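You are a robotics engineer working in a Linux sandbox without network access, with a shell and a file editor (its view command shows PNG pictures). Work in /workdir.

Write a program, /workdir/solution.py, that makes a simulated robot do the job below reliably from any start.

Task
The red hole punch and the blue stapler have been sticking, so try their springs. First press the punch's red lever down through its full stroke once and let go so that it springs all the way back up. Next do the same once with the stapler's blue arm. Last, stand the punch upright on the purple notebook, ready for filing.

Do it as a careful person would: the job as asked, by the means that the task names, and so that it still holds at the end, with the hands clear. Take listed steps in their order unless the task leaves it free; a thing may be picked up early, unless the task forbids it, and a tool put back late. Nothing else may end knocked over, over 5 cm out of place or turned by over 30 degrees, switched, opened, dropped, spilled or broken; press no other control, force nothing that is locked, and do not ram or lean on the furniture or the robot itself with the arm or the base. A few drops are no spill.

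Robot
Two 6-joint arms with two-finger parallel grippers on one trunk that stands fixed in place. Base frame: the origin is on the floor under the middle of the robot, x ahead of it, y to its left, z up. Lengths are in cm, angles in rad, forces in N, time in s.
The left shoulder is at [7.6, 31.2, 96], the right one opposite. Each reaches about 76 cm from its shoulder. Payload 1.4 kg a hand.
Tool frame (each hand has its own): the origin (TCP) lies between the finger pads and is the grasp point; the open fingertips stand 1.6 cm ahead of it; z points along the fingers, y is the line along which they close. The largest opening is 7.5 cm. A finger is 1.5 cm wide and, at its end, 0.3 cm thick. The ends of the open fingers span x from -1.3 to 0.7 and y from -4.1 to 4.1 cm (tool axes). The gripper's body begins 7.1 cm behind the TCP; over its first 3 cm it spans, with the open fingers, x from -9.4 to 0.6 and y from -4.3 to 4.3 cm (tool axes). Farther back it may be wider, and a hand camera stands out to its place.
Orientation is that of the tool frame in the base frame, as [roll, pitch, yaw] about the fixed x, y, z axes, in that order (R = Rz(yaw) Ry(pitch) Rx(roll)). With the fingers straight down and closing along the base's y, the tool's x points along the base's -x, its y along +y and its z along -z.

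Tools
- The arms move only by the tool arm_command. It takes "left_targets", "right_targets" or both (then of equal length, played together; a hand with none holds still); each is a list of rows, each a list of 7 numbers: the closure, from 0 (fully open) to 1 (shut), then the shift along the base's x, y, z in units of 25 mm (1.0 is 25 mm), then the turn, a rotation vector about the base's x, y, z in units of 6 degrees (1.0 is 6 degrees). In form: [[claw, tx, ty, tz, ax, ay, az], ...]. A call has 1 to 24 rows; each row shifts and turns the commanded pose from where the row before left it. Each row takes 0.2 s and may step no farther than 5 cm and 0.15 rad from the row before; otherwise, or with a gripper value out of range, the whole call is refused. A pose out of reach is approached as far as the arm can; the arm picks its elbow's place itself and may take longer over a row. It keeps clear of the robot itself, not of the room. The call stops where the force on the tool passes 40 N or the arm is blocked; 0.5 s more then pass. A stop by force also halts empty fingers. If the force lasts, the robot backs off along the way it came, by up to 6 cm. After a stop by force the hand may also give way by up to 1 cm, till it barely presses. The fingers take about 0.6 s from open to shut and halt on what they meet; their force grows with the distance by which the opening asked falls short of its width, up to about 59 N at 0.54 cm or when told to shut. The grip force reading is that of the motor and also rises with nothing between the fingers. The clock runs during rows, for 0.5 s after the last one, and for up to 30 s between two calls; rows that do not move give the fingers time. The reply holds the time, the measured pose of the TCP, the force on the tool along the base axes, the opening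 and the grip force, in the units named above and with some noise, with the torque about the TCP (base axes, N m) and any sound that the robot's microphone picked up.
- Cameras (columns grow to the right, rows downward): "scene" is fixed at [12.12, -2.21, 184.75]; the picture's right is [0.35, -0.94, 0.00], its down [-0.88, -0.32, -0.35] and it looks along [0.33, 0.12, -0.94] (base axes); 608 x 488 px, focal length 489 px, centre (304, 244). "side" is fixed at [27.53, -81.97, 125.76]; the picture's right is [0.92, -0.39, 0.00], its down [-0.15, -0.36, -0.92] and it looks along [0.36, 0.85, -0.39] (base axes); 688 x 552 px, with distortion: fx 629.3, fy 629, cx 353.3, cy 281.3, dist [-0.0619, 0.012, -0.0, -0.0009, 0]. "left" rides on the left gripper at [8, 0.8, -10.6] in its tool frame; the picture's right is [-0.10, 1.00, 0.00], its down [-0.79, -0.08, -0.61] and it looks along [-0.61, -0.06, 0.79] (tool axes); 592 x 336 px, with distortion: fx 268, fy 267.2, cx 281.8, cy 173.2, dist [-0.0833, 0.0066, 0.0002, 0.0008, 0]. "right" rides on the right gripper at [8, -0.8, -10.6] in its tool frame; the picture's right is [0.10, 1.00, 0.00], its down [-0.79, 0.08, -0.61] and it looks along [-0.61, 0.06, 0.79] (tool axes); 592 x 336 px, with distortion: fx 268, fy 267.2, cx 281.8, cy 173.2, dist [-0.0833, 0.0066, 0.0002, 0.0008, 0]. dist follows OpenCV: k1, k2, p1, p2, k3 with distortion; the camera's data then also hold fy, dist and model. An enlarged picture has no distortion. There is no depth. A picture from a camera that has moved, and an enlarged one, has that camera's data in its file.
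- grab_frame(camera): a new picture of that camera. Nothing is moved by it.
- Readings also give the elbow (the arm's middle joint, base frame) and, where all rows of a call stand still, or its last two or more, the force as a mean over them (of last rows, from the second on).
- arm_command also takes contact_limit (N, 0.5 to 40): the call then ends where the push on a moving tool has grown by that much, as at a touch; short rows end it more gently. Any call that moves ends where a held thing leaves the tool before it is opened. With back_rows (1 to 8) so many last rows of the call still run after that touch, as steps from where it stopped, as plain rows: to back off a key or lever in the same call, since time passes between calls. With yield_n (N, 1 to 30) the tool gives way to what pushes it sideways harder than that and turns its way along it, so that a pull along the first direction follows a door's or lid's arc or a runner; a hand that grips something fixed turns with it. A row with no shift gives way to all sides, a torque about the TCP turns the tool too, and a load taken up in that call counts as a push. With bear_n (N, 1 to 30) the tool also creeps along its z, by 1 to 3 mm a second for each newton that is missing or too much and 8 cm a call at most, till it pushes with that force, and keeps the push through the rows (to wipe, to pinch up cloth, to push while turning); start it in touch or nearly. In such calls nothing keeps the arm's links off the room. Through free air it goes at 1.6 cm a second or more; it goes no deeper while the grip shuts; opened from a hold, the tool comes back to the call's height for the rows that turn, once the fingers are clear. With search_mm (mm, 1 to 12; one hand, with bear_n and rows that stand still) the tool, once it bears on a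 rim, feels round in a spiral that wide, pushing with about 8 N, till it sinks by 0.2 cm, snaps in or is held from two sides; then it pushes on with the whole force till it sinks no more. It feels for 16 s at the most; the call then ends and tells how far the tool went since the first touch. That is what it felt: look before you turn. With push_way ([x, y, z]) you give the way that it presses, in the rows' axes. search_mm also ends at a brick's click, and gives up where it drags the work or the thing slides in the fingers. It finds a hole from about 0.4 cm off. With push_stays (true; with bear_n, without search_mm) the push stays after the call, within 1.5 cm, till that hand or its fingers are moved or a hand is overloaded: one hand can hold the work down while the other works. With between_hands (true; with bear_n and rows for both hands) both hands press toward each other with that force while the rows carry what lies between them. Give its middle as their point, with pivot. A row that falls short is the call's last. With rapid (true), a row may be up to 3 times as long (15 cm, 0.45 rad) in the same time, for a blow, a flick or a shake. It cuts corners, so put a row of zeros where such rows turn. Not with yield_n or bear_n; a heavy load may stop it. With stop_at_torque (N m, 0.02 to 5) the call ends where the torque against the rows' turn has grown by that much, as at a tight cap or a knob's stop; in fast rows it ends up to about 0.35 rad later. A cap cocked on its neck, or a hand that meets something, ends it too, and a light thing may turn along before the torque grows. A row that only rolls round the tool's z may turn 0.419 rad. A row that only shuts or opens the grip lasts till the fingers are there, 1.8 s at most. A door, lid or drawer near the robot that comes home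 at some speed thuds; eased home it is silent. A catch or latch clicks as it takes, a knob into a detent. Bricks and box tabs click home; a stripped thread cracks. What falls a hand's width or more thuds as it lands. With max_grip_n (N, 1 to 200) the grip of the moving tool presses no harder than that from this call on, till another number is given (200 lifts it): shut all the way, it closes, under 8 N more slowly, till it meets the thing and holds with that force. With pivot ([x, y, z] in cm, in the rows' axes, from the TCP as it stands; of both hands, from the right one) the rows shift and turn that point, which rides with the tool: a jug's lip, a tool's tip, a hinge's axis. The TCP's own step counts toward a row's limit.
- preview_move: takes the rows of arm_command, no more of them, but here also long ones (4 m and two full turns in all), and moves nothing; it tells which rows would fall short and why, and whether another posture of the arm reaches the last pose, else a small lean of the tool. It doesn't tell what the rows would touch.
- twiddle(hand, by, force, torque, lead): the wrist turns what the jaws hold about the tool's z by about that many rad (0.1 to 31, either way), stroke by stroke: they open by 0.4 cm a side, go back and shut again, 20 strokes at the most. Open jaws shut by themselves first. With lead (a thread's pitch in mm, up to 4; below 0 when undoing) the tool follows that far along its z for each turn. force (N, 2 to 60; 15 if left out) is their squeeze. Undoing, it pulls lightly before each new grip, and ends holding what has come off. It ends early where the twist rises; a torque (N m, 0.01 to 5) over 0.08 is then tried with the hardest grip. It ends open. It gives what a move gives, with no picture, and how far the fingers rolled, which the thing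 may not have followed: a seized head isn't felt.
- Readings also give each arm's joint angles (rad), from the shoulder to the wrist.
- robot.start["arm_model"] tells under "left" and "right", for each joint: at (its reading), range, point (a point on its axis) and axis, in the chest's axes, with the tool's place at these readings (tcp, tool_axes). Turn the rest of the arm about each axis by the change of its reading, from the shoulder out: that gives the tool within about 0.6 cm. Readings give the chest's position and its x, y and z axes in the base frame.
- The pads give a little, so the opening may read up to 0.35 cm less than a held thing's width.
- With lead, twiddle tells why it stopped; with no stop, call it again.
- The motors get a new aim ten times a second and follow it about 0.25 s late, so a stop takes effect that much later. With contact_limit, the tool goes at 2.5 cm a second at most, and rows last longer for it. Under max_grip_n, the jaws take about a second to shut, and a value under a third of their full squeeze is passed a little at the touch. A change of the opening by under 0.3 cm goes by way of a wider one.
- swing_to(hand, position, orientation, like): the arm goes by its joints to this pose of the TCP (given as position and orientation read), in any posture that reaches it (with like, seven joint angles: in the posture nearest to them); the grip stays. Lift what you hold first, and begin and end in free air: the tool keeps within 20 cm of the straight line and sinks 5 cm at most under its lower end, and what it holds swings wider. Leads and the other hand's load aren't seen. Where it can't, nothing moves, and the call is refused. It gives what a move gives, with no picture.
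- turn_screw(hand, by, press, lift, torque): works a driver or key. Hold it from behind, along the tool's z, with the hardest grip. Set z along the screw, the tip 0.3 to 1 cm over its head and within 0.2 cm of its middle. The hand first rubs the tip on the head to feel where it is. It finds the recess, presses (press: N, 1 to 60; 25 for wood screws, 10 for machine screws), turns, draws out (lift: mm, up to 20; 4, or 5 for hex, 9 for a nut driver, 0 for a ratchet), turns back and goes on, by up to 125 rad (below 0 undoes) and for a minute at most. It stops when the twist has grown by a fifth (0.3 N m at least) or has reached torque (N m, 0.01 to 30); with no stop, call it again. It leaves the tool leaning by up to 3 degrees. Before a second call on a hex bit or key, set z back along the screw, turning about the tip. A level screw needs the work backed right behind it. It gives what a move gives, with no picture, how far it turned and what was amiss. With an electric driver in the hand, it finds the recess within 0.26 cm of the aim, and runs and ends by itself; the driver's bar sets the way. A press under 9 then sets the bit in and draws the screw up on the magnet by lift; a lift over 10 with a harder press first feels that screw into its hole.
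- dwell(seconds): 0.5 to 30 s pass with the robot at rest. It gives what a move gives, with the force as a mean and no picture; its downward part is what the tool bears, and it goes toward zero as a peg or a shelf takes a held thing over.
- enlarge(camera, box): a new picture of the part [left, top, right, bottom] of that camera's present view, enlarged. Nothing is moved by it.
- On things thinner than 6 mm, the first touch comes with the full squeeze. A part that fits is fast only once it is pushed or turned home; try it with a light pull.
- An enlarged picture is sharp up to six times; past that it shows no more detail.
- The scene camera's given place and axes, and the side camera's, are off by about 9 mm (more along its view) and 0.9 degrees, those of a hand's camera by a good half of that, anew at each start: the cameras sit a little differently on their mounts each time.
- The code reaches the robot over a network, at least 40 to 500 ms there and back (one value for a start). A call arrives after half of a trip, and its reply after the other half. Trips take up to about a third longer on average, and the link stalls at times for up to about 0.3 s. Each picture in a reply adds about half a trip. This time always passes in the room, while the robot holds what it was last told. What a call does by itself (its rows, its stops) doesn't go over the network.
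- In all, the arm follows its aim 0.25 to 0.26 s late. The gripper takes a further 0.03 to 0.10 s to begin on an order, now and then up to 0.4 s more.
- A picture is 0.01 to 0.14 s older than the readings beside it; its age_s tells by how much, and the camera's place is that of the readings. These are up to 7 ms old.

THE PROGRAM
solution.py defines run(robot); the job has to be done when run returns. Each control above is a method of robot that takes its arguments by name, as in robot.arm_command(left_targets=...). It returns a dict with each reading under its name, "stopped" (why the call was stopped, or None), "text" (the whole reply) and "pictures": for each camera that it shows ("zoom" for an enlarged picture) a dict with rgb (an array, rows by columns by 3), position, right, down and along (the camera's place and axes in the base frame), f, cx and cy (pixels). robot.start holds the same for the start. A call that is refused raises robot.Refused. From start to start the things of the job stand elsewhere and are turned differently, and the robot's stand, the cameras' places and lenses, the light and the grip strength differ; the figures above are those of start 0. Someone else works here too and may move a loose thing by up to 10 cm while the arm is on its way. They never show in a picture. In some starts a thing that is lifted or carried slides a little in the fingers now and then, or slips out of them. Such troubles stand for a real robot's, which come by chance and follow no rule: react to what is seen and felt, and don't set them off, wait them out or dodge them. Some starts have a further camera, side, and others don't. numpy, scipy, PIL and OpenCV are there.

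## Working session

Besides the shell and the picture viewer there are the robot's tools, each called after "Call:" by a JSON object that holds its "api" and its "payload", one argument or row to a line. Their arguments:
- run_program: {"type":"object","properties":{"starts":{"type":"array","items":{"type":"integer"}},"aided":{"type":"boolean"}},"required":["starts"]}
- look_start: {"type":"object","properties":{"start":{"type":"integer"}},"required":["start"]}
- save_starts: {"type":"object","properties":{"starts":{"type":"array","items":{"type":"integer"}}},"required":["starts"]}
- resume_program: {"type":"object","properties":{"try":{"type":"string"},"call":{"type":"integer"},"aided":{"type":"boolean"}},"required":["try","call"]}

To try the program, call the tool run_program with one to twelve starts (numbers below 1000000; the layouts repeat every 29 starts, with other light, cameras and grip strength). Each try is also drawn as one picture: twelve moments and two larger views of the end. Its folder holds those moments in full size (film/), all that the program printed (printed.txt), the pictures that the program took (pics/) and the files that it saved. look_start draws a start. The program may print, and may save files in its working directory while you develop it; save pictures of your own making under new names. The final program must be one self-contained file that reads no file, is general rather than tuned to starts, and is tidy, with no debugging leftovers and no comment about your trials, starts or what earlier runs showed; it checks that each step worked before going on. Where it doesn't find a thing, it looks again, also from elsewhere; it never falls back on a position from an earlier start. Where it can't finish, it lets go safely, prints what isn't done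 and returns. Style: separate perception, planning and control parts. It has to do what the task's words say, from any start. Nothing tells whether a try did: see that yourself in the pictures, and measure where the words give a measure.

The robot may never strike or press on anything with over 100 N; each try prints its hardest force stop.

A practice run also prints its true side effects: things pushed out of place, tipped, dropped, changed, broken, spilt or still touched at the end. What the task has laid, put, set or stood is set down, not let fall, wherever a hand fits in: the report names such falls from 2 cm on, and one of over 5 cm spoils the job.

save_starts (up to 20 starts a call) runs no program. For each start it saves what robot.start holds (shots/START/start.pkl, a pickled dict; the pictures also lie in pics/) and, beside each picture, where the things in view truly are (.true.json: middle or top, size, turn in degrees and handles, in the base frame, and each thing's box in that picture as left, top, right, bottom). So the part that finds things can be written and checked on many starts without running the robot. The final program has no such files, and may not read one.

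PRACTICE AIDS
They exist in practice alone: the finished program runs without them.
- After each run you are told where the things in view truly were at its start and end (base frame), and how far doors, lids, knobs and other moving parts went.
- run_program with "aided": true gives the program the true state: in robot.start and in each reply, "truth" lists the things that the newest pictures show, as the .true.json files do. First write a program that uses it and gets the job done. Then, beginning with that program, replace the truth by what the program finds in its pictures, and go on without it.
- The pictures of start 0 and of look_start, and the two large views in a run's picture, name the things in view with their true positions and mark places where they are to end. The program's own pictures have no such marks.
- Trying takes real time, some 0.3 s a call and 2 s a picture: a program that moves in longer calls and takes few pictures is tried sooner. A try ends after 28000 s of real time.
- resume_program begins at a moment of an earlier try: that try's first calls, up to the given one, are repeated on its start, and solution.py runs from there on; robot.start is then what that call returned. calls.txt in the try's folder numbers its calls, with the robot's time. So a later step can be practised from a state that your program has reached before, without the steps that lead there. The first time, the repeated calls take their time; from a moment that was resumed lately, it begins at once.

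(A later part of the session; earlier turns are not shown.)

View /workdir/dev/m1.png

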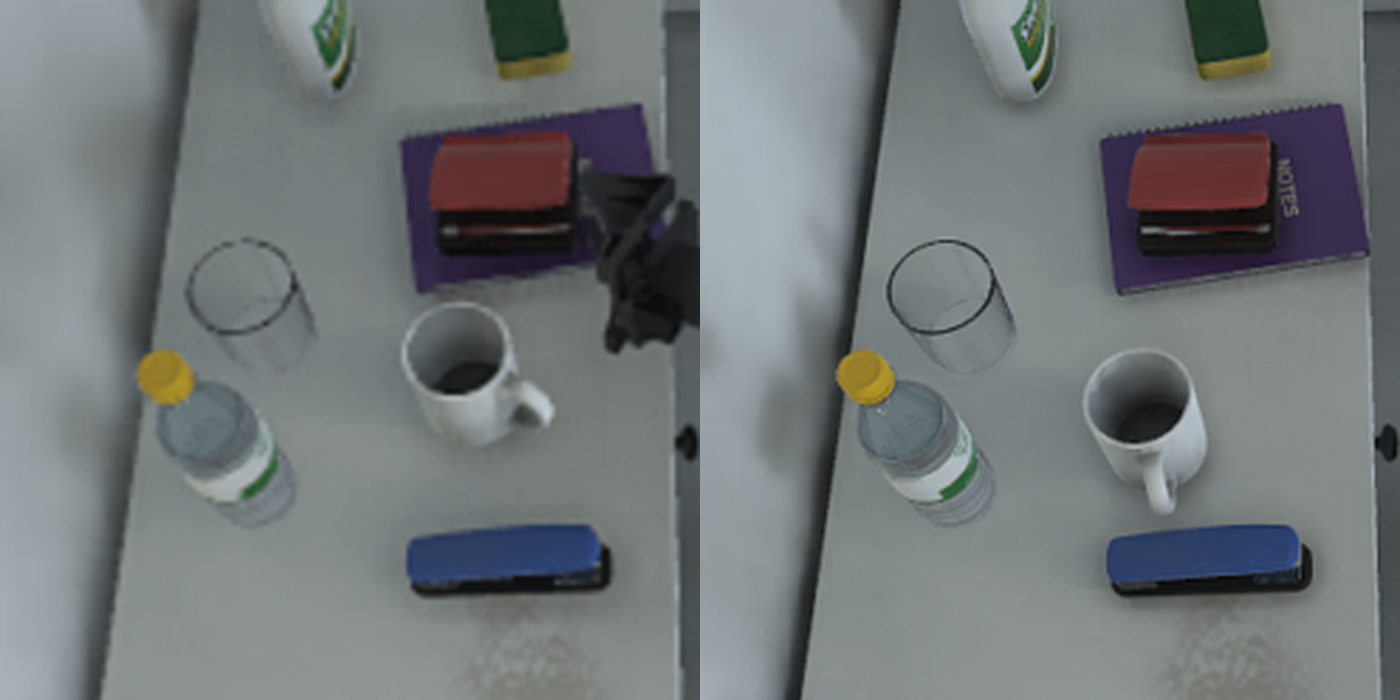

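```bash
cd /workdir; ls; wc -l src/*; cat src/a_head.py src/c_planning.py
```

```text
dev
pics
runs
shots
solution.py
src
start0
  192 src/a_head.py
  334 src/b_perception.py
  397 src/c_planning.py
  226 src/d_control.py
  285 src/e_task.py
 1434 total
"""Press the hole punch and the stapler once each, then stand the punch on the notebook.

Lengths are in cm, angles in rad, forces in N. A pose is a 4 x 4 matrix in the base frame.
A thing's own frame has its origin under its middle and z up; where it has a lever,
y points from the pressed end to the hinge.
"""
from collections import namedtuple
from contextlib import suppress
from copy import copy
from dataclasses import dataclass, field, replace
from functools import cached_property, lru_cache, partial
from itertools import accumulate, product

import cv2
import numpy as np
from scipy import ndimage
from scipy.optimize import least_squares
from scipy.spatial import ConvexHull
from scipy.spatial.transform import Rotation

X, Y, Z = np.eye(3)
DEG = np.pi / 180


class Setback(Exception):
    """A step did not go as planned; it may be tried anew after a fresh look."""


class GiveUp(Exception):
    """The job cannot be finished."""


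# ============================================================================ geometry

def unit(vector):
    return np.asarray(vector, float) / np.linalg.norm(vector)


def turn(axis, angle):
    """Rotation matrix about a unit axis; a stack of them for an array of angles."""
    return turn_by(np.multiply.outer(angle, axis))


def turn_by(vector):
    return Rotation.from_rotvec(vector).as_matrix()


def pose(rotation=np.eye(3), position=(0, 0, 0)):
    matrix = np.eye(4)
    matrix[:3, :3], matrix[:3, 3] = rotation, position
    return matrix


def shifted(matrix, shift):
    return pose(position=shift) @ matrix


def turn_about(rotation, point):
    return pose(rotation, point - rotation @ point)


def yaw_of(matrix):
    return np.arctan2(matrix[1, 0], matrix[0, 0])


def apply(matrix, points):
    """Points moved by a pose, or by each pose of a stack."""
    moved = np.asarray(points, float) @ np.swapaxes(matrix[..., :3, :3], -1, -2)
    return moved + (matrix[..., None, :3, 3] if matrix.ndim > 2 else matrix[:3, 3])


def gap(start, end):
    """Shift and rotation vector that lead from one pose to another."""
    return end[:3, 3] - start[:3, 3], Rotation.from_matrix(end[:3, :3] @ start[:3, :3].T).as_rotvec()


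def wrap(angle):
    return (angle + np.pi) % (2 * np.pi) - np.pi


def grid(xs, ys, zs):
    return np.array(list(product(xs, ys, zs)), float)


# ============================================================================ shapes

@dataclass(frozen=True, eq=False)
class Shape:
    """A thing as convex pieces: coloured and fixed, coloured and hinged, black, and mirroring."""
    name: str
    hue: float
    size: tuple
    body: list
    lever: list = field(default_factory=list)
    black: list = field(default_factory=list)
    chrome: list = field(default_factory=list)
    pivot: np.ndarray = None
    stroke: float = 0.0
    buttons: np.ndarray = None
    press_force: float = 0.0

    def swing(self, angle):
        """Motion of the lever when it is pressed by this angle."""
        return turn_about(turn(X, angle), self.pivot) if self.lever else np.eye(4)

    def coloured(self, angle):
        swing = self.swing(angle)
        return self.body + [apply(swing, piece) for piece in self.lever]


def slab(half_x, ys, zs, radius, bevel):
    """A box with rounded upright corners and a bevelled top."""
    levels = ((zs[0], radius), (zs[1] - bevel, radius), (zs[1], radius - bevel))
    return np.array([[sx * (half_x - radius + r * np.cos(a)), y + sy * (r * np.sin(a) - radius), z]
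                     for sx in (-1, 1) for sy, y in zip((-1, 1), ys)
                     for a in np.linspace(0, np.pi / 2, 4) for z, r in levels])


def section(y, half_width, bottom, top, crown):
    """Cross-section of a lever with a flat underside and an arched top."""
    return np.array([[u * half_width, y, top - crown * u * u] for u in (-1, -0.6, 0, 0.6, 1)]
                    + [[-half_width, y, bottom], [half_width, y, bottom]])


PUNCH_SECTIONS = [section(*row, 0.22) for row in (
    (2.85, 5.33, 3.70, 4.25), (1.15, 5.33, 4.80, 5.40), (-0.70, 5.33, 5.65, 6.28),
    (-2.40, 5.33, 6.20, 6.85), (-4.00, 5.33, 6.52, 7.18), (-4.80, 4.90, 6.65, 7.25))]
STAPLER_SECTIONS = [section(*row) for row in (
    (-6.85, 0.70, 4.45, 5.35, 0.4), (-6.35, 1.52, 4.40, 5.68, 0.7), (-4.50, 1.72, 4.30, 5.80, 0.7),
    (-1.00, 1.78, 4.10, 5.68, 0.7), (3.00, 1.76, 3.80, 5.00, 0.7), (6.70, 1.65, 3.25, 4.02, 0.6),
    (7.20, 1.00, 3.15, 3.50, 0.3))]

PUNCH = Shape("hole punch", hue=2, size=(11.5, 10.5, 7.3),
              body=[slab(5.12, (0, 4.35), (1.7, 3.8), 0.35, 0.3)],
              lever=[np.vstack(PUNCH_SECTIONS[k:k + 3]) for k in range(4)],
              black=[slab(5.7, (-5.2, 5.2), (0, 1.7), 0.9, 0.2)],
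              chrome=[grid((-5.1, 5.1), (-3.85, -3.3), (1.7, 1.9))],
              pivot=np.array([0, 2.85, 3.4]), stroke=16 * DEG,
              buttons=grid((0, -2.5, 2.5), [-3.2], [7.0]), press_force=17)
STAPLER = Shape("stapler", hue=221, size=(3.8, 15.0, 5.9), body=[],
                lever=[np.vstack(STAPLER_SECTIONS)],
                black=[slab(1.9, (-7.5, 7.5), (0, 0.55), 1.2, 0.2), slab(1.5, (3.8, 7.0), (0, 3.2), 0.3, 0.1)],
                pivot=np.array([0, 5.9, 2.4]), stroke=9 * DEG,
                buttons=grid([0], [-4.0], [5.8]), press_force=11)
NOTEBOOK = Shape("notebook", hue=266, size=(15.0, 21.0, 1.3),
                 body=[grid((-7.4, 7.4), (-10.5, 10.5), (1.1, 1.3))])
THINGS = (PUNCH, STAPLER, NOTEBOOK)
PUNCH_PINS = grid((-4.5, 4.5), (-0.7, 0), (1.7, 5.0))
PUNCH_BOX = grid(np.linspace(-5.6, 5.6, 5), np.linspace(-5.1, 5.1, 5), (0, 7))
PUNCH_MIDDLE = np.array([0, 0, 3.5])

FULL_OPENING = 7.5
FINGERTIP = np.array([0, 0, 1.6])
FINGER_PROFILE = np.array([(-7.1, -9.0, 2.9), (-5.7, -9.0, 2.9), (-4.4, -6.6, 2.3),
                           (-2.4, -3.9, 1.3), (0.0, -1.8, 0.6), (1.6, -0.7, 0.3)])
RAIL = grid(np.linspace(-9.4, 0.6, 5), np.linspace(-4.3, 4.3, 3), (-10.1, -7.1))


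def finger_points(opening, side, steps=8):
    """Points on one finger in the tool frame; the profile gives z, far x and thickness."""
    points = []
    for z in np.linspace(-7.1, 1.6, steps):
        far, thickness = (np.interp(z, FINGER_PROFILE[:, 0], FINGER_PROFILE[:, k]) for k in (1, 2))
        points.append(grid(np.linspace(far, 0.7, steps // 2),
                           side * (opening / 2 + np.array([0, thickness])), [z]))
    return np.vstack(points)


@dataclass(frozen=True, eq=False)
class Thing:
    """A shape where it was seen. Skew is how a hand was found turned from its reading."""
    shape: Shape
    position: np.ndarray
    yaw: float
    angle: float = 0.0
    skew: np.ndarray = field(default_factory=lambda: np.zeros(3))
    match: float = 0.0
    cost: float = np.inf

    @property
    def pose(self):
        return pose(turn(Z, self.yaw), self.position)

    def footprint(self, margin=0.0, steps=2):
        xs, ys = (np.linspace(-1, 1, steps) * (side / 2 + margin) for side in self.shape.size[:2])
        return apply(self.pose, grid(xs, ys, [0]))

    def covers(self, points, margin=0.0):
        """Which of these points lie over the thing's footprint."""
        local = np.abs(apply(np.linalg.inv(self.pose), points)[..., :2])
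        return (local <= np.array(self.shape.size[:2]) / 2 + margin).all(-1)



# ============================================================================ planning

SIDES = ("left", "right")
PINCH_OPENING, RELEASE_OPENING = 4.2, 4.6
GRASP_DEPTHS = (2.2, 1.75, 1.3)
LEVER_SLOPE, LEVER_THICKNESS = 13 * DEG, 0.9
STANDOFF = 6.5
HOVER = 9.0
ROUTE_LEGS, BRISK_TURN = 20, 2.0
LOAD_SAG = 4.0
SECOND_MOVE_COST, TIGHT_FIT_COST = 5.0, 15.0
IN_FULL_VIEW = np.array([-4.0, 0, 14.5])
JOINT_STIFFNESS = np.array([8000, 8000, 8000, 1000, 1000, 1000])  # N cm per rad
WRIST_LEAN, MOST_LAG = 14 * DEG, 14 * DEG
PUNCH_FACES = [ConvexHull(piece).equations for piece in PUNCH.coloured(0) + PUNCH.black + [PUNCH_PINS]]


def angle_about(axis, start, end):
    return np.arctan2(np.cross(start, end) @ axis, (start * end).sum(-1) - (start @ axis) * (end @ axis))


def pointing(azimuth, slope, roll=0.0):
    """Orientation of a hand that points this way and down by slope; unrolled, it closes level."""
    return turn(Z, azimuth) @ turn(Y, np.pi / 2 + slope) @ turn(Z, roll)


class Kinematics:
    """Closed-form inverse kinematics of one arm, from the robot's own model of it."""

    JOINTS = [0, 1, 3, 4, 5, 6]

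    def __init__(self, start, side):
        model = start["arm_model"][side]
        chest = pose(np.transpose(start["chest axes"]), start["chest position"])
        self.angles, self.limits, points, axes = (np.array(model[key], float)[self.JOINTS]
                                                  for key in ("at", "range", "point", "axis"))
        self.points = apply(chest, points)
        self.axes = [chest[:3, :3] @ unit(axis) for axis in axes]
        self.tool = chest @ pose(Rotation.from_matrix(np.transpose(model["tool_axes"])).as_matrix(), model["tcp"])
        self.wrist = self.points[5] + self.axes[5] * ((self.points[4] - self.points[5]) @ self.axes[5])

    def solve(self, tools):
        """Joint angles for a stack of poses, and the room left in cm (0.1 rad of a joint counts as 1)."""
        points, axes, across = self.points, self.axes, self.axes[1]
        motion = tools @ np.linalg.inv(self.tool)
        wrist = apply(motion, [self.wrist])[:, 0] - points[0]
        swivel = angle_about(axes[0], self.wrist - points[0], wrist)
        rest = turn(axes[0], -swivel) @ motion[:, :3, :3]
        aim = rest @ axes[5]
        yaw = np.arcsin(np.clip(aim @ across, -1, 1)) - np.arcsin(axes[5] @ across)
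        yaw *= np.sign(np.cross(axes[4], axes[5]) @ across)
        pitch = angle_about(across, turn(axes[4], yaw) @ axes[5], aim)
        roll = angle_about(axes[5], axes[4], turn(axes[4], -yaw) @ turn(across, -pitch) @ rest @ axes[4])
        target = (turn(axes[0], -swivel) @ wrist[..., None])[..., 0] + points[0] - points[1]
        target -= turn(across, pitch) @ (self.wrist - points[3])
        upper, fore = points[2] - points[1], points[3] - points[2]
        a, b, span = np.linalg.norm(upper), np.linalg.norm(fore), np.linalg.norm(target, axis=1)
        bent = angle_about(across, upper, fore)
        elbow = np.sign(bent) * np.arccos(np.clip((span ** 2 - a * a - b * b) / (2 * a * b), -1, 1)) - bent
        shoulder = angle_about(across, upper + turn(across, elbow) @ fore, target)
        changes = np.column_stack([swivel, shoulder, elbow, pitch - shoulder - elbow, yaw, roll])
        middle, half = self.limits.mean(1), np.ptp(self.limits, axis=1) / 2
        off_middle = wrap(self.angles + changes - middle)
        return middle + off_middle, np.minimum(10 * (half - np.abs(off_middle)).min(1), a + b - span)

    def links(self, angles):
        """How each link is moved from the model's pose at these joint angles."""
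        turns = [turn_about(turn(axis, change), point)
                 for axis, change, point in zip(self.axes, angles - self.angles, self.points)]
        return list(accumulate(turns, np.matmul))

    def pushing(self, tool, force):
        """The command under which the soft joints push the fingertips down this hard at this pose.

        The push is upright, unless that would strain the wrist; then it leans as far as it must.
        """
        angles = self.solve(tool[None])[0][0]
        links, tip = self.links(angles), apply(tool, FINGERTIP)
        arms = np.array([tip - apply(link, point) for link, point in zip(links, self.points)])
        axes = np.array([link[:3, :3] @ axis for link, axis in zip(links, self.axes)])
        for lean in np.linspace(0, max(np.arccos(-unit(arms[3])[2]) - WRIST_LEAN, 0), 12):
            push = force * (np.tan(lean) * unit(arms[3] * (1, 1, 0)) - Z)
            lags = np.cross(axes, arms) @ push / JOINT_STIFFNESS
            if np.linalg.norm(lags @ axes) < MOST_LAG:
                break
        return self.links(angles + lags)[-1] @ self.tool

    def bearing(self, point):
        """Azimuth of a point, seen from the arm's foot."""
        return np.arctan2(*(point - self.points[0])[1::-1])

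    def facing(self, tool):
        """Azimuth of a hand's fingers, counted without a jump anywhere in the arm's range."""
        bearing = self.bearing(tool[:3, 3])
        return bearing + wrap(np.arctan2(tool[1, 2], tool[0, 2]) - bearing)


def lookout(thing, rotation):
    """The pose, in this orientation, from which a hand's camera has the whole thing in view."""
    return pose(rotation, thing.position + 3.5 * Z - rotation @ IN_FULL_VIEW)


@dataclass(frozen=True, eq=False)
class Press:
    """A push on a lever with the shut fingers: the arm, its hand's orientation, and the place in the thing's frame."""
    side: str
    rotation: np.ndarray
    button: np.ndarray

    def hand(self, tip):
        """The hand's pose with its fingertips at this point."""
        return pose(self.rotation, tip - self.rotation @ FINGERTIP)

    def top(self, thing):
        """Where to meet the lever: a little short for a slanting hand, which creeps ahead as it pushes."""
        short = np.interp(np.arcsin(-self.rotation[2, 2]) / DEG, (50, 65), (0.6, 0))
        return apply(thing.pose, self.button) - short * unit(self.rotation[:, 2] * (1, 1, 0))

    def bottom(self, thing):
        return apply(thing.pose @ thing.shape.swing(thing.shape.stroke), self.button)


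@lru_cache
def hand_points(opening):
    """Points all over the hand and its camera, in the tool frame."""
    motor = [[3.3 * np.cos(a) - 4.4, 3.3 * np.sin(a), z] for a in np.arange(8) * np.pi / 4 for z in range(-27, -11, 3)]
    camera = grid((3.5, 6.5, 9, 11.5), (-2.3, 2.3), (-14, -9.5))
    return np.vstack([finger_points(opening, -1), finger_points(opening, 1), RAIL, motor, camera])


@dataclass(frozen=True, eq=False)
class Grasp:
    """A pinch of the edge of the punch's lever, in the punch's frame.

    It is held with the lever flat between the pads. The hand's entry may be steeper than that, to
    clear things nearby or to stay within reach; the punch then tilts to suit it as it is lifted.
    """
    entry: np.ndarray
    held: np.ndarray
    opening: float
    depth: float = 0.0
    cost: float = 0.0

    @cached_property
    def steepness(self):
        return np.linalg.norm(gap(self.entry, self.held)[1])

    @property
    def wedged(self):
        """Whether the entry is so steep that the lever first lies askew between the pads."""
        return self.steepness > 30 * DEG

    @property
    def release(self):
        """The grasp as the hand leaves it, with the punch upright."""
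        return Grasp(self.held, self.held, RELEASE_OPENING)

    def backed(self, distance):
        return shifted(self.entry, -distance * (self.entry if self.wedged else self.held)[:3, 2])

    @property
    def hover(self):
        """Where the hand comes in from, and first looks at the punch."""
        return shifted(self.backed(STANDOFF + 3), 3 * Z) if self.wedged else shifted(self.backed(STANDOFF), HOVER * Z)

    @property
    def raised(self):
        """Where the hand has the punch just off the top."""
        return shifted(self.tilt() @ self.held, Z)

    def lays_askew(self, goal):
        """Whether the punch is put down at this pose as it was taken up: on the top, a level hand has no room."""
        return self.wedged and goal[2, 3] < TOP_HEIGHT + NOTEBOOK.size[2] / 2

    def tilt(self, share=1.0):
        """How the held punch stands on its lowest corner while the hand keeps this share of its entry's steepness."""
        tilted = turn_about(turn_by(share * gap(self.held, self.entry)[1]), PUNCH_MIDDLE)
        return shifted(tilted, -apply(tilted, PUNCH_BOX)[:, 2].min() * Z)


def lever_grasp(heading, steepness, roll, depth):
    """The grasp from this far round from the lever's front, this much steeper than it, and this deep over its edge.

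    From behind the lever's side, the hand is steepened about that edge, so that a pad meets it squarely.
    """
    normal = turn(X, -LEVER_SLOPE) @ Z
    square = np.clip(heading, -np.pi / 2, np.pi / 2)
    along, inward = turn(normal, np.array([heading, square])) @ np.cross(normal, X)
    x = np.sign(heading) * np.interp(abs(heading) / DEG, (0, 30, 45, 75), (0, 2.85, 4.2, 5.3))
    y = np.interp(abs(heading) / DEG, (0, 45, 75, 105, 135), (-4.8, -4.2, -3.45, -2.7, -2.2))
    rim = np.array([x, y, 6.78 - (y + 3.5) * np.tan(LEVER_SLOPE) - 0.003 * x * x])
    held = pose(np.column_stack([np.cross(normal, along), normal, along]) @ turn(Z, roll), rim + depth * along)
    steepen = turn(np.cross(normal, inward), steepness)
    entry = pose(steepen @ held[:3, :3], held[:3, 3] + 0.8 * np.sin(steepness) * Z)
    shallow = 2 * (max(GRASP_DEPTHS) - depth)
    grasp = Grasp(entry, held, PINCH_OPENING, depth, shallow + (heading / DEG / 60) ** 2 + (steepness / DEG / 12) ** 1.5)
    if not grasp.wedged:
        return grasp
    reach = depth + FINGERTIP[2] - 0.5
    span = reach * np.cos(heading - square) + 0.7 * abs(np.sin(heading - square))
    width = span * np.tan(steepness) + LEVER_THICKNESS / np.cos(steepness)
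    between = rim - LEVER_THICKNESS / 2 * normal + steepen @ (width / 2 * normal + (reach - FINGERTIP[2]) * along)
    return replace(grasp, entry=pose(entry[:3, :3], between), opening=min(width + 2.6, FULL_OPENING),
                   cost=shallow + 1.5 * abs(np.sin(2 * heading)) + (heading / DEG / 90) ** 4 + steepness / DEG / 10)


def from_punch(points):
    """The least distance of these points, given in the punch's frame, from the punch."""
    return min((points @ planes[:, :3].T + planes[:, 3]).max(-1).min() for planes in PUNCH_FACES)


def lever_grasps():
    """Grasps all round the lever's edge that keep the open hand off the punch, coming and going."""
    def room(grasp):
        tools = np.array([grasp.backed(distance) for distance in (0, 1, 2, 4)])
        return from_punch(apply(tools, hand_points(grasp.opening)))

    grasps = [lever_grasp(*np.radians(angles), depth)
              for *angles, depth in product(range(-135, 136, 15), (0, 10, 20, 35, 45, 55), (0, 180), GRASP_DEPTHS)
              if abs(angles[0]) <= 60 or angles[1] > 30]
    return [grasp for grasp in grasps if room(grasp) > 0.55 and room(grasp.release) > 0.2]


@dataclass(frozen=True, eq=False)
class Transfer:
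    """One move of the punch: the arm, the grasp, the hand's poses on the way, and the punch's at the end."""
    side: str
    grasp: Grasp
    way: np.ndarray
    goal: np.ndarray


class Planner:
    """Chooses arms and hand poses that are within reach and clear of the scene.

    Whim gives a cost to add to each choice, so that one that has failed need not be made again.
    """

    def __init__(self, kinematics, grasps, scene, whim):
        self.kinematics, self.grasps, self.scene, self.whim = kinematics, grasps, scene, whim

    def clearance(self, points, obstacles, top=True):
        """For each set of points, its least distance from the clutter, these things and the top."""
        gaps = [self.scene.from_clutter(points)]
        if top:
            gaps.append(np.maximum(points[..., 2] - TOP_HEIGHT, -self.scene.from_edge(points)))
        for shape in obstacles:
            local = apply(np.linalg.inv(self.scene[shape].pose), points)
            gaps.append((np.abs(local) - np.multiply(shape.size, (0.5, 0.5, 1))).max(-1))
        return np.min(gaps, 0).min(-1)

    def strain(self, side, tools, hand, obstacles=(STAPLER, NOTEBOOK)):
        """A cost for each pose that grows as reach or clearance run short; endless where they fail."""
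        room = self.kinematics[side].solve(tools)[1]
        cost, reached = np.full(len(tools), np.inf), room > 1.0
        clear = self.clearance(apply(tools[reached], hand), obstacles)
        shortfall = np.maximum(3.5 - room[reached], 0) ** 2 / 2 + np.maximum(3.0 - clear, 0) ** 2 / 2
        cost[reached] = np.select([clear > 0.8, clear > 0.3], [shortfall, shortfall + TIGHT_FIT_COST], np.inf)
        return cost

    def press_cost(self, press, thing):
        """Cost of looking at a lever, coming down on it and pushing it home in this way."""
        kinematics, hand = self.kinematics[press.side], hand_points(0)
        hand, others = hand[hand[:, 2] < -4], [shape for shape in THINGS if shape is not thing.shape]
        high, low = press.hand(press.top(thing)), press.hand(press.bottom(thing))
        tools = np.array([lookout(thing, press.rotation), shifted(high, 4 * Z), high])
        cost = max(*self.strain(press.side, tools, hand, THINGS), *self.strain(press.side, low[None], hand, others))
        if cost == np.inf or kinematics.solve(kinematics.pushing(low, thing.shape.press_force + 5)[None])[1] < 0:
            return np.inf
        return cost

    def press(self, shape):
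        """The best way to press a thing's lever, or None."""
        thing, best, least = self.scene[shape], None, np.inf
        ways = product(SIDES, shape.buttons, range(80, 30, -5), (0, -20, 20), (0, -45, 45, -90, 90))
        for side, button, slope, veer, roll in ways:
            cost = ((80 - slope) / 12) ** 2 + abs(veer) / 20 + abs(roll) / 30 + abs(button[0]) / 1.5 + self.whim()
            if cost < least:
                azimuth = self.kinematics[side].bearing(apply(thing.pose, button)) + veer * DEG
                press = Press(side, pointing(azimuth, slope * DEG, roll * DEG), button)
                cost += self.press_cost(press, thing)
                best, least = (press, cost) if cost < least else (best, least)
        return best

    def grasp_costs(self, side, grasp, places):
        """Strain of coming to the lever, or leaving it, with the punch at each of these poses."""
        costs = np.zeros(len(places))
        for tools in (places @ grasp.entry, places @ grasp.backed(STANDOFF), places @ grasp.hover):
            left = np.isfinite(costs)
            if left.any():
                costs[left] = np.maximum(costs[left], self.strain(side, tools[left], hand_points(grasp.opening)))
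        return costs

    @cached_property
    def notebook_places(self):
        """Poses of the punch wholly on the notebook, and their costs."""
        book = self.scene[NOTEBOOK]
        places, costs = [], []
        for x, y, yaw in product((-1, 0, 1), (-3, -1.5, 0, 1.5, 3), np.arange(36) * 10 * DEG):
            punch = Thing(PUNCH, apply(book.pose, (x, y, NOTEBOOK.size[2])), yaw)
            if book.covers(punch.footprint(-0.5)).all() and self.scene.from_edge(punch.position) > 4:
                places.append(punch.pose)
                crowding = max(4 - self.scene.from_clutter(punch.footprint(steps=5)).min(), 0)
                close_to_edge = sum(not book.covers(punch.footprint(margin)).all() for margin in (0, 0.5, 1.0))
                costs.append((x * x + y * y / 3 + crowding ** 2 / 2 + close_to_edge) / 2)
        return np.reshape(places, (-1, 4, 4)), np.array(costs)

    def bare_places(self, nearer):
        """Poses of the punch on the bare top around it, or only those nearer to the robot, and their costs."""
        shifts = grid(np.arange(-18, -5 if nearer else 9, 2), np.arange(-16, 17, 2), [TOP_HEIGHT])
        spots = self.scene[PUNCH].position * (1, 1, 0) + shifts
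        front = min(self.scene[shape].footprint()[:, 0].min() for shape in THINGS)
        spots = spots[(self.scene.from_edge(spots) > 6) & (spots[:, 0] > front + 1)]
        places = np.reshape([pose(turn(Z, yaw), spot) for spot in spots for yaw in np.arange(24) * 15 * DEG],
                            (-1, 4, 4))
        clear = self.clearance(apply(places, PUNCH_BOX), (STAPLER, NOTEBOOK), top=False)
        costs = (np.maximum(3.5 - clear, 0) ** 2 + np.maximum(8 - self.scene.from_edge(places[:, :3, 3]), 0) ** 2) / 3
        return places[clear > 1.5], costs[clear > 1.5]

    def route(self, side, grasp, goal):
        """Hand poses that take the raised punch up, and over to above the goal, or None.

        The way is clear of everything even if the arm sags, but no higher than it has to be.
        """
        punch, kinematics = self.scene[PUNCH], self.kinematics[side]
        if kinematics.solve(punch.pose[None] @ grasp.raised)[1] < 0:
            return None
        shift = goal[:3, 3] - punch.position
        turned = kinematics.facing(goal @ grasp.held) - kinematics.facing(punch.pose @ grasp.held)
        shares = np.linspace(0, 1, ROUTE_LEGS + 1)
        spots = punch.position + np.outer(shares, shift * (1, 1, 0)) + max(shift[2], 0) * Z
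        if shift[0] < 0:
            spots[:, 0] = punch.position[0] + shift[0] * np.minimum(2.5 * shares, 1)
        levelling = np.maximum(1 - 2 * shares, 0)
        tiltings = [np.ones_like(shares)] if grasp.lays_askew(goal) else [0 * levelling, 0.6 * levelling]
        for tilts, rate in product(tiltings, (abs(turned), max(abs(turned), BRISK_TURN))):
            yaws = punch.yaw + np.clip(turned, -rate * shares, rate * shares)
            low = np.array([pose(turn(Z, yaw), spot) @ grasp.tilt(tilt) for yaw, spot, tilt in zip(yaws, spots, tilts)])
            for lift in np.arange(0.5, CLUTTER_HEIGHT + 3, 1.5):
                sagged = shifted(low, lift * Z)
                way = shifted(sagged, LOAD_SAG * Z) @ grasp.held
                if (self.clearance(apply(sagged, PUNCH_BOX), (STAPLER, NOTEBOOK), top=False).min() > 1.4
                        and self.strain(side, way, hand_points(1)).max() < TIGHT_FIT_COST):
                    return way
        return None

    def first_with_route(self, options):
        """The cheapest of the options (cost, side, grasp, goal) that has a route: its cost and transfer."""
        for cost, side, grasp, goal in sorted((each for each in options if each[0] < np.inf), key=lambda o: o[0])[:60]:
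            way = self.route(side, grasp, goal)
            if way is not None:
                return cost, Transfer(side, grasp, way, goal)
        return np.inf, None

    def best_place(self, side, grasp):
        """Cost and pose of the best place on the notebook; on the long way there, a poor grasp counts once more."""
        places, costs = self.notebook_places
        costs = costs + grasp.cost + self.grasp_costs(side, grasp.release, places)
        return (costs.min(), places[costs.argmin()]) if np.isfinite(costs).any() else (np.inf, None)

    def onward_costs(self, places):
        """For each of these poses of the punch, the cost of getting it onto the notebook from there in one move."""
        costs = np.full(len(places), np.inf)
        for side, grasp in product(SIDES, self.grasps):
            if grasp.depth == max(GRASP_DEPTHS) and (end := self.best_place(side, grasp)[0]) < np.inf:
                costs = np.minimum(costs, grasp.cost + end + self.grasp_costs(side, grasp, places))
        return costs

    def transfer(self, nearer=False):
        """The next move: onto the notebook, or to a bare place from where that is easier; or just to a nearer one."""
        start = self.scene[PUNCH].pose
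        picks = [(grasp.cost + self.grasp_costs(side, grasp, start[None])[0] + self.whim(), side, grasp)
                 for side, grasp in product(SIDES, self.grasps)]
        picks = sorted((pick for pick in picks if pick[0] < np.inf), key=lambda pick: pick[0])
        options = []
        for pick, side, grasp in [] if nearer else picks:
            cost, goal = self.best_place(side, grasp)
            options.append((pick + cost, side, grasp, goal))
        direct = self.first_with_route(options)
        if not picks or direct[0] < picks[0][0] + SECOND_MOVE_COST:
            return direct[1]
        bare, bare_costs = self.bare_places(nearer)
        bare_costs += SECOND_MOVE_COST + self.effort(start, bare) + self.onward_costs(bare)
        bare, bare_costs = bare[bare_costs < np.inf], bare_costs[bare_costs < np.inf]
        options = []
        for pick, side, grasp in picks[:20]:
            costs = pick + bare_costs + self.grasp_costs(side, grasp if grasp.wedged else grasp.release, bare)
            options += [(costs[k], side, grasp, bare[k]) for k in np.argsort(costs)[:6]]
        return min(direct, self.first_with_route(options), key=lambda each: each[0])[1]

    @staticmethod
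    def effort(start, goals):
        """A cost for shifting and turning the punch from one pose to each of the others."""
        turned = np.abs(angle_about(Z, start[:3, 0], goals[:, :3, 0]))
        return np.linalg.norm(goals[:, :3, 3] - start[:3, 3], axis=1) / 20 + turned / 2
```

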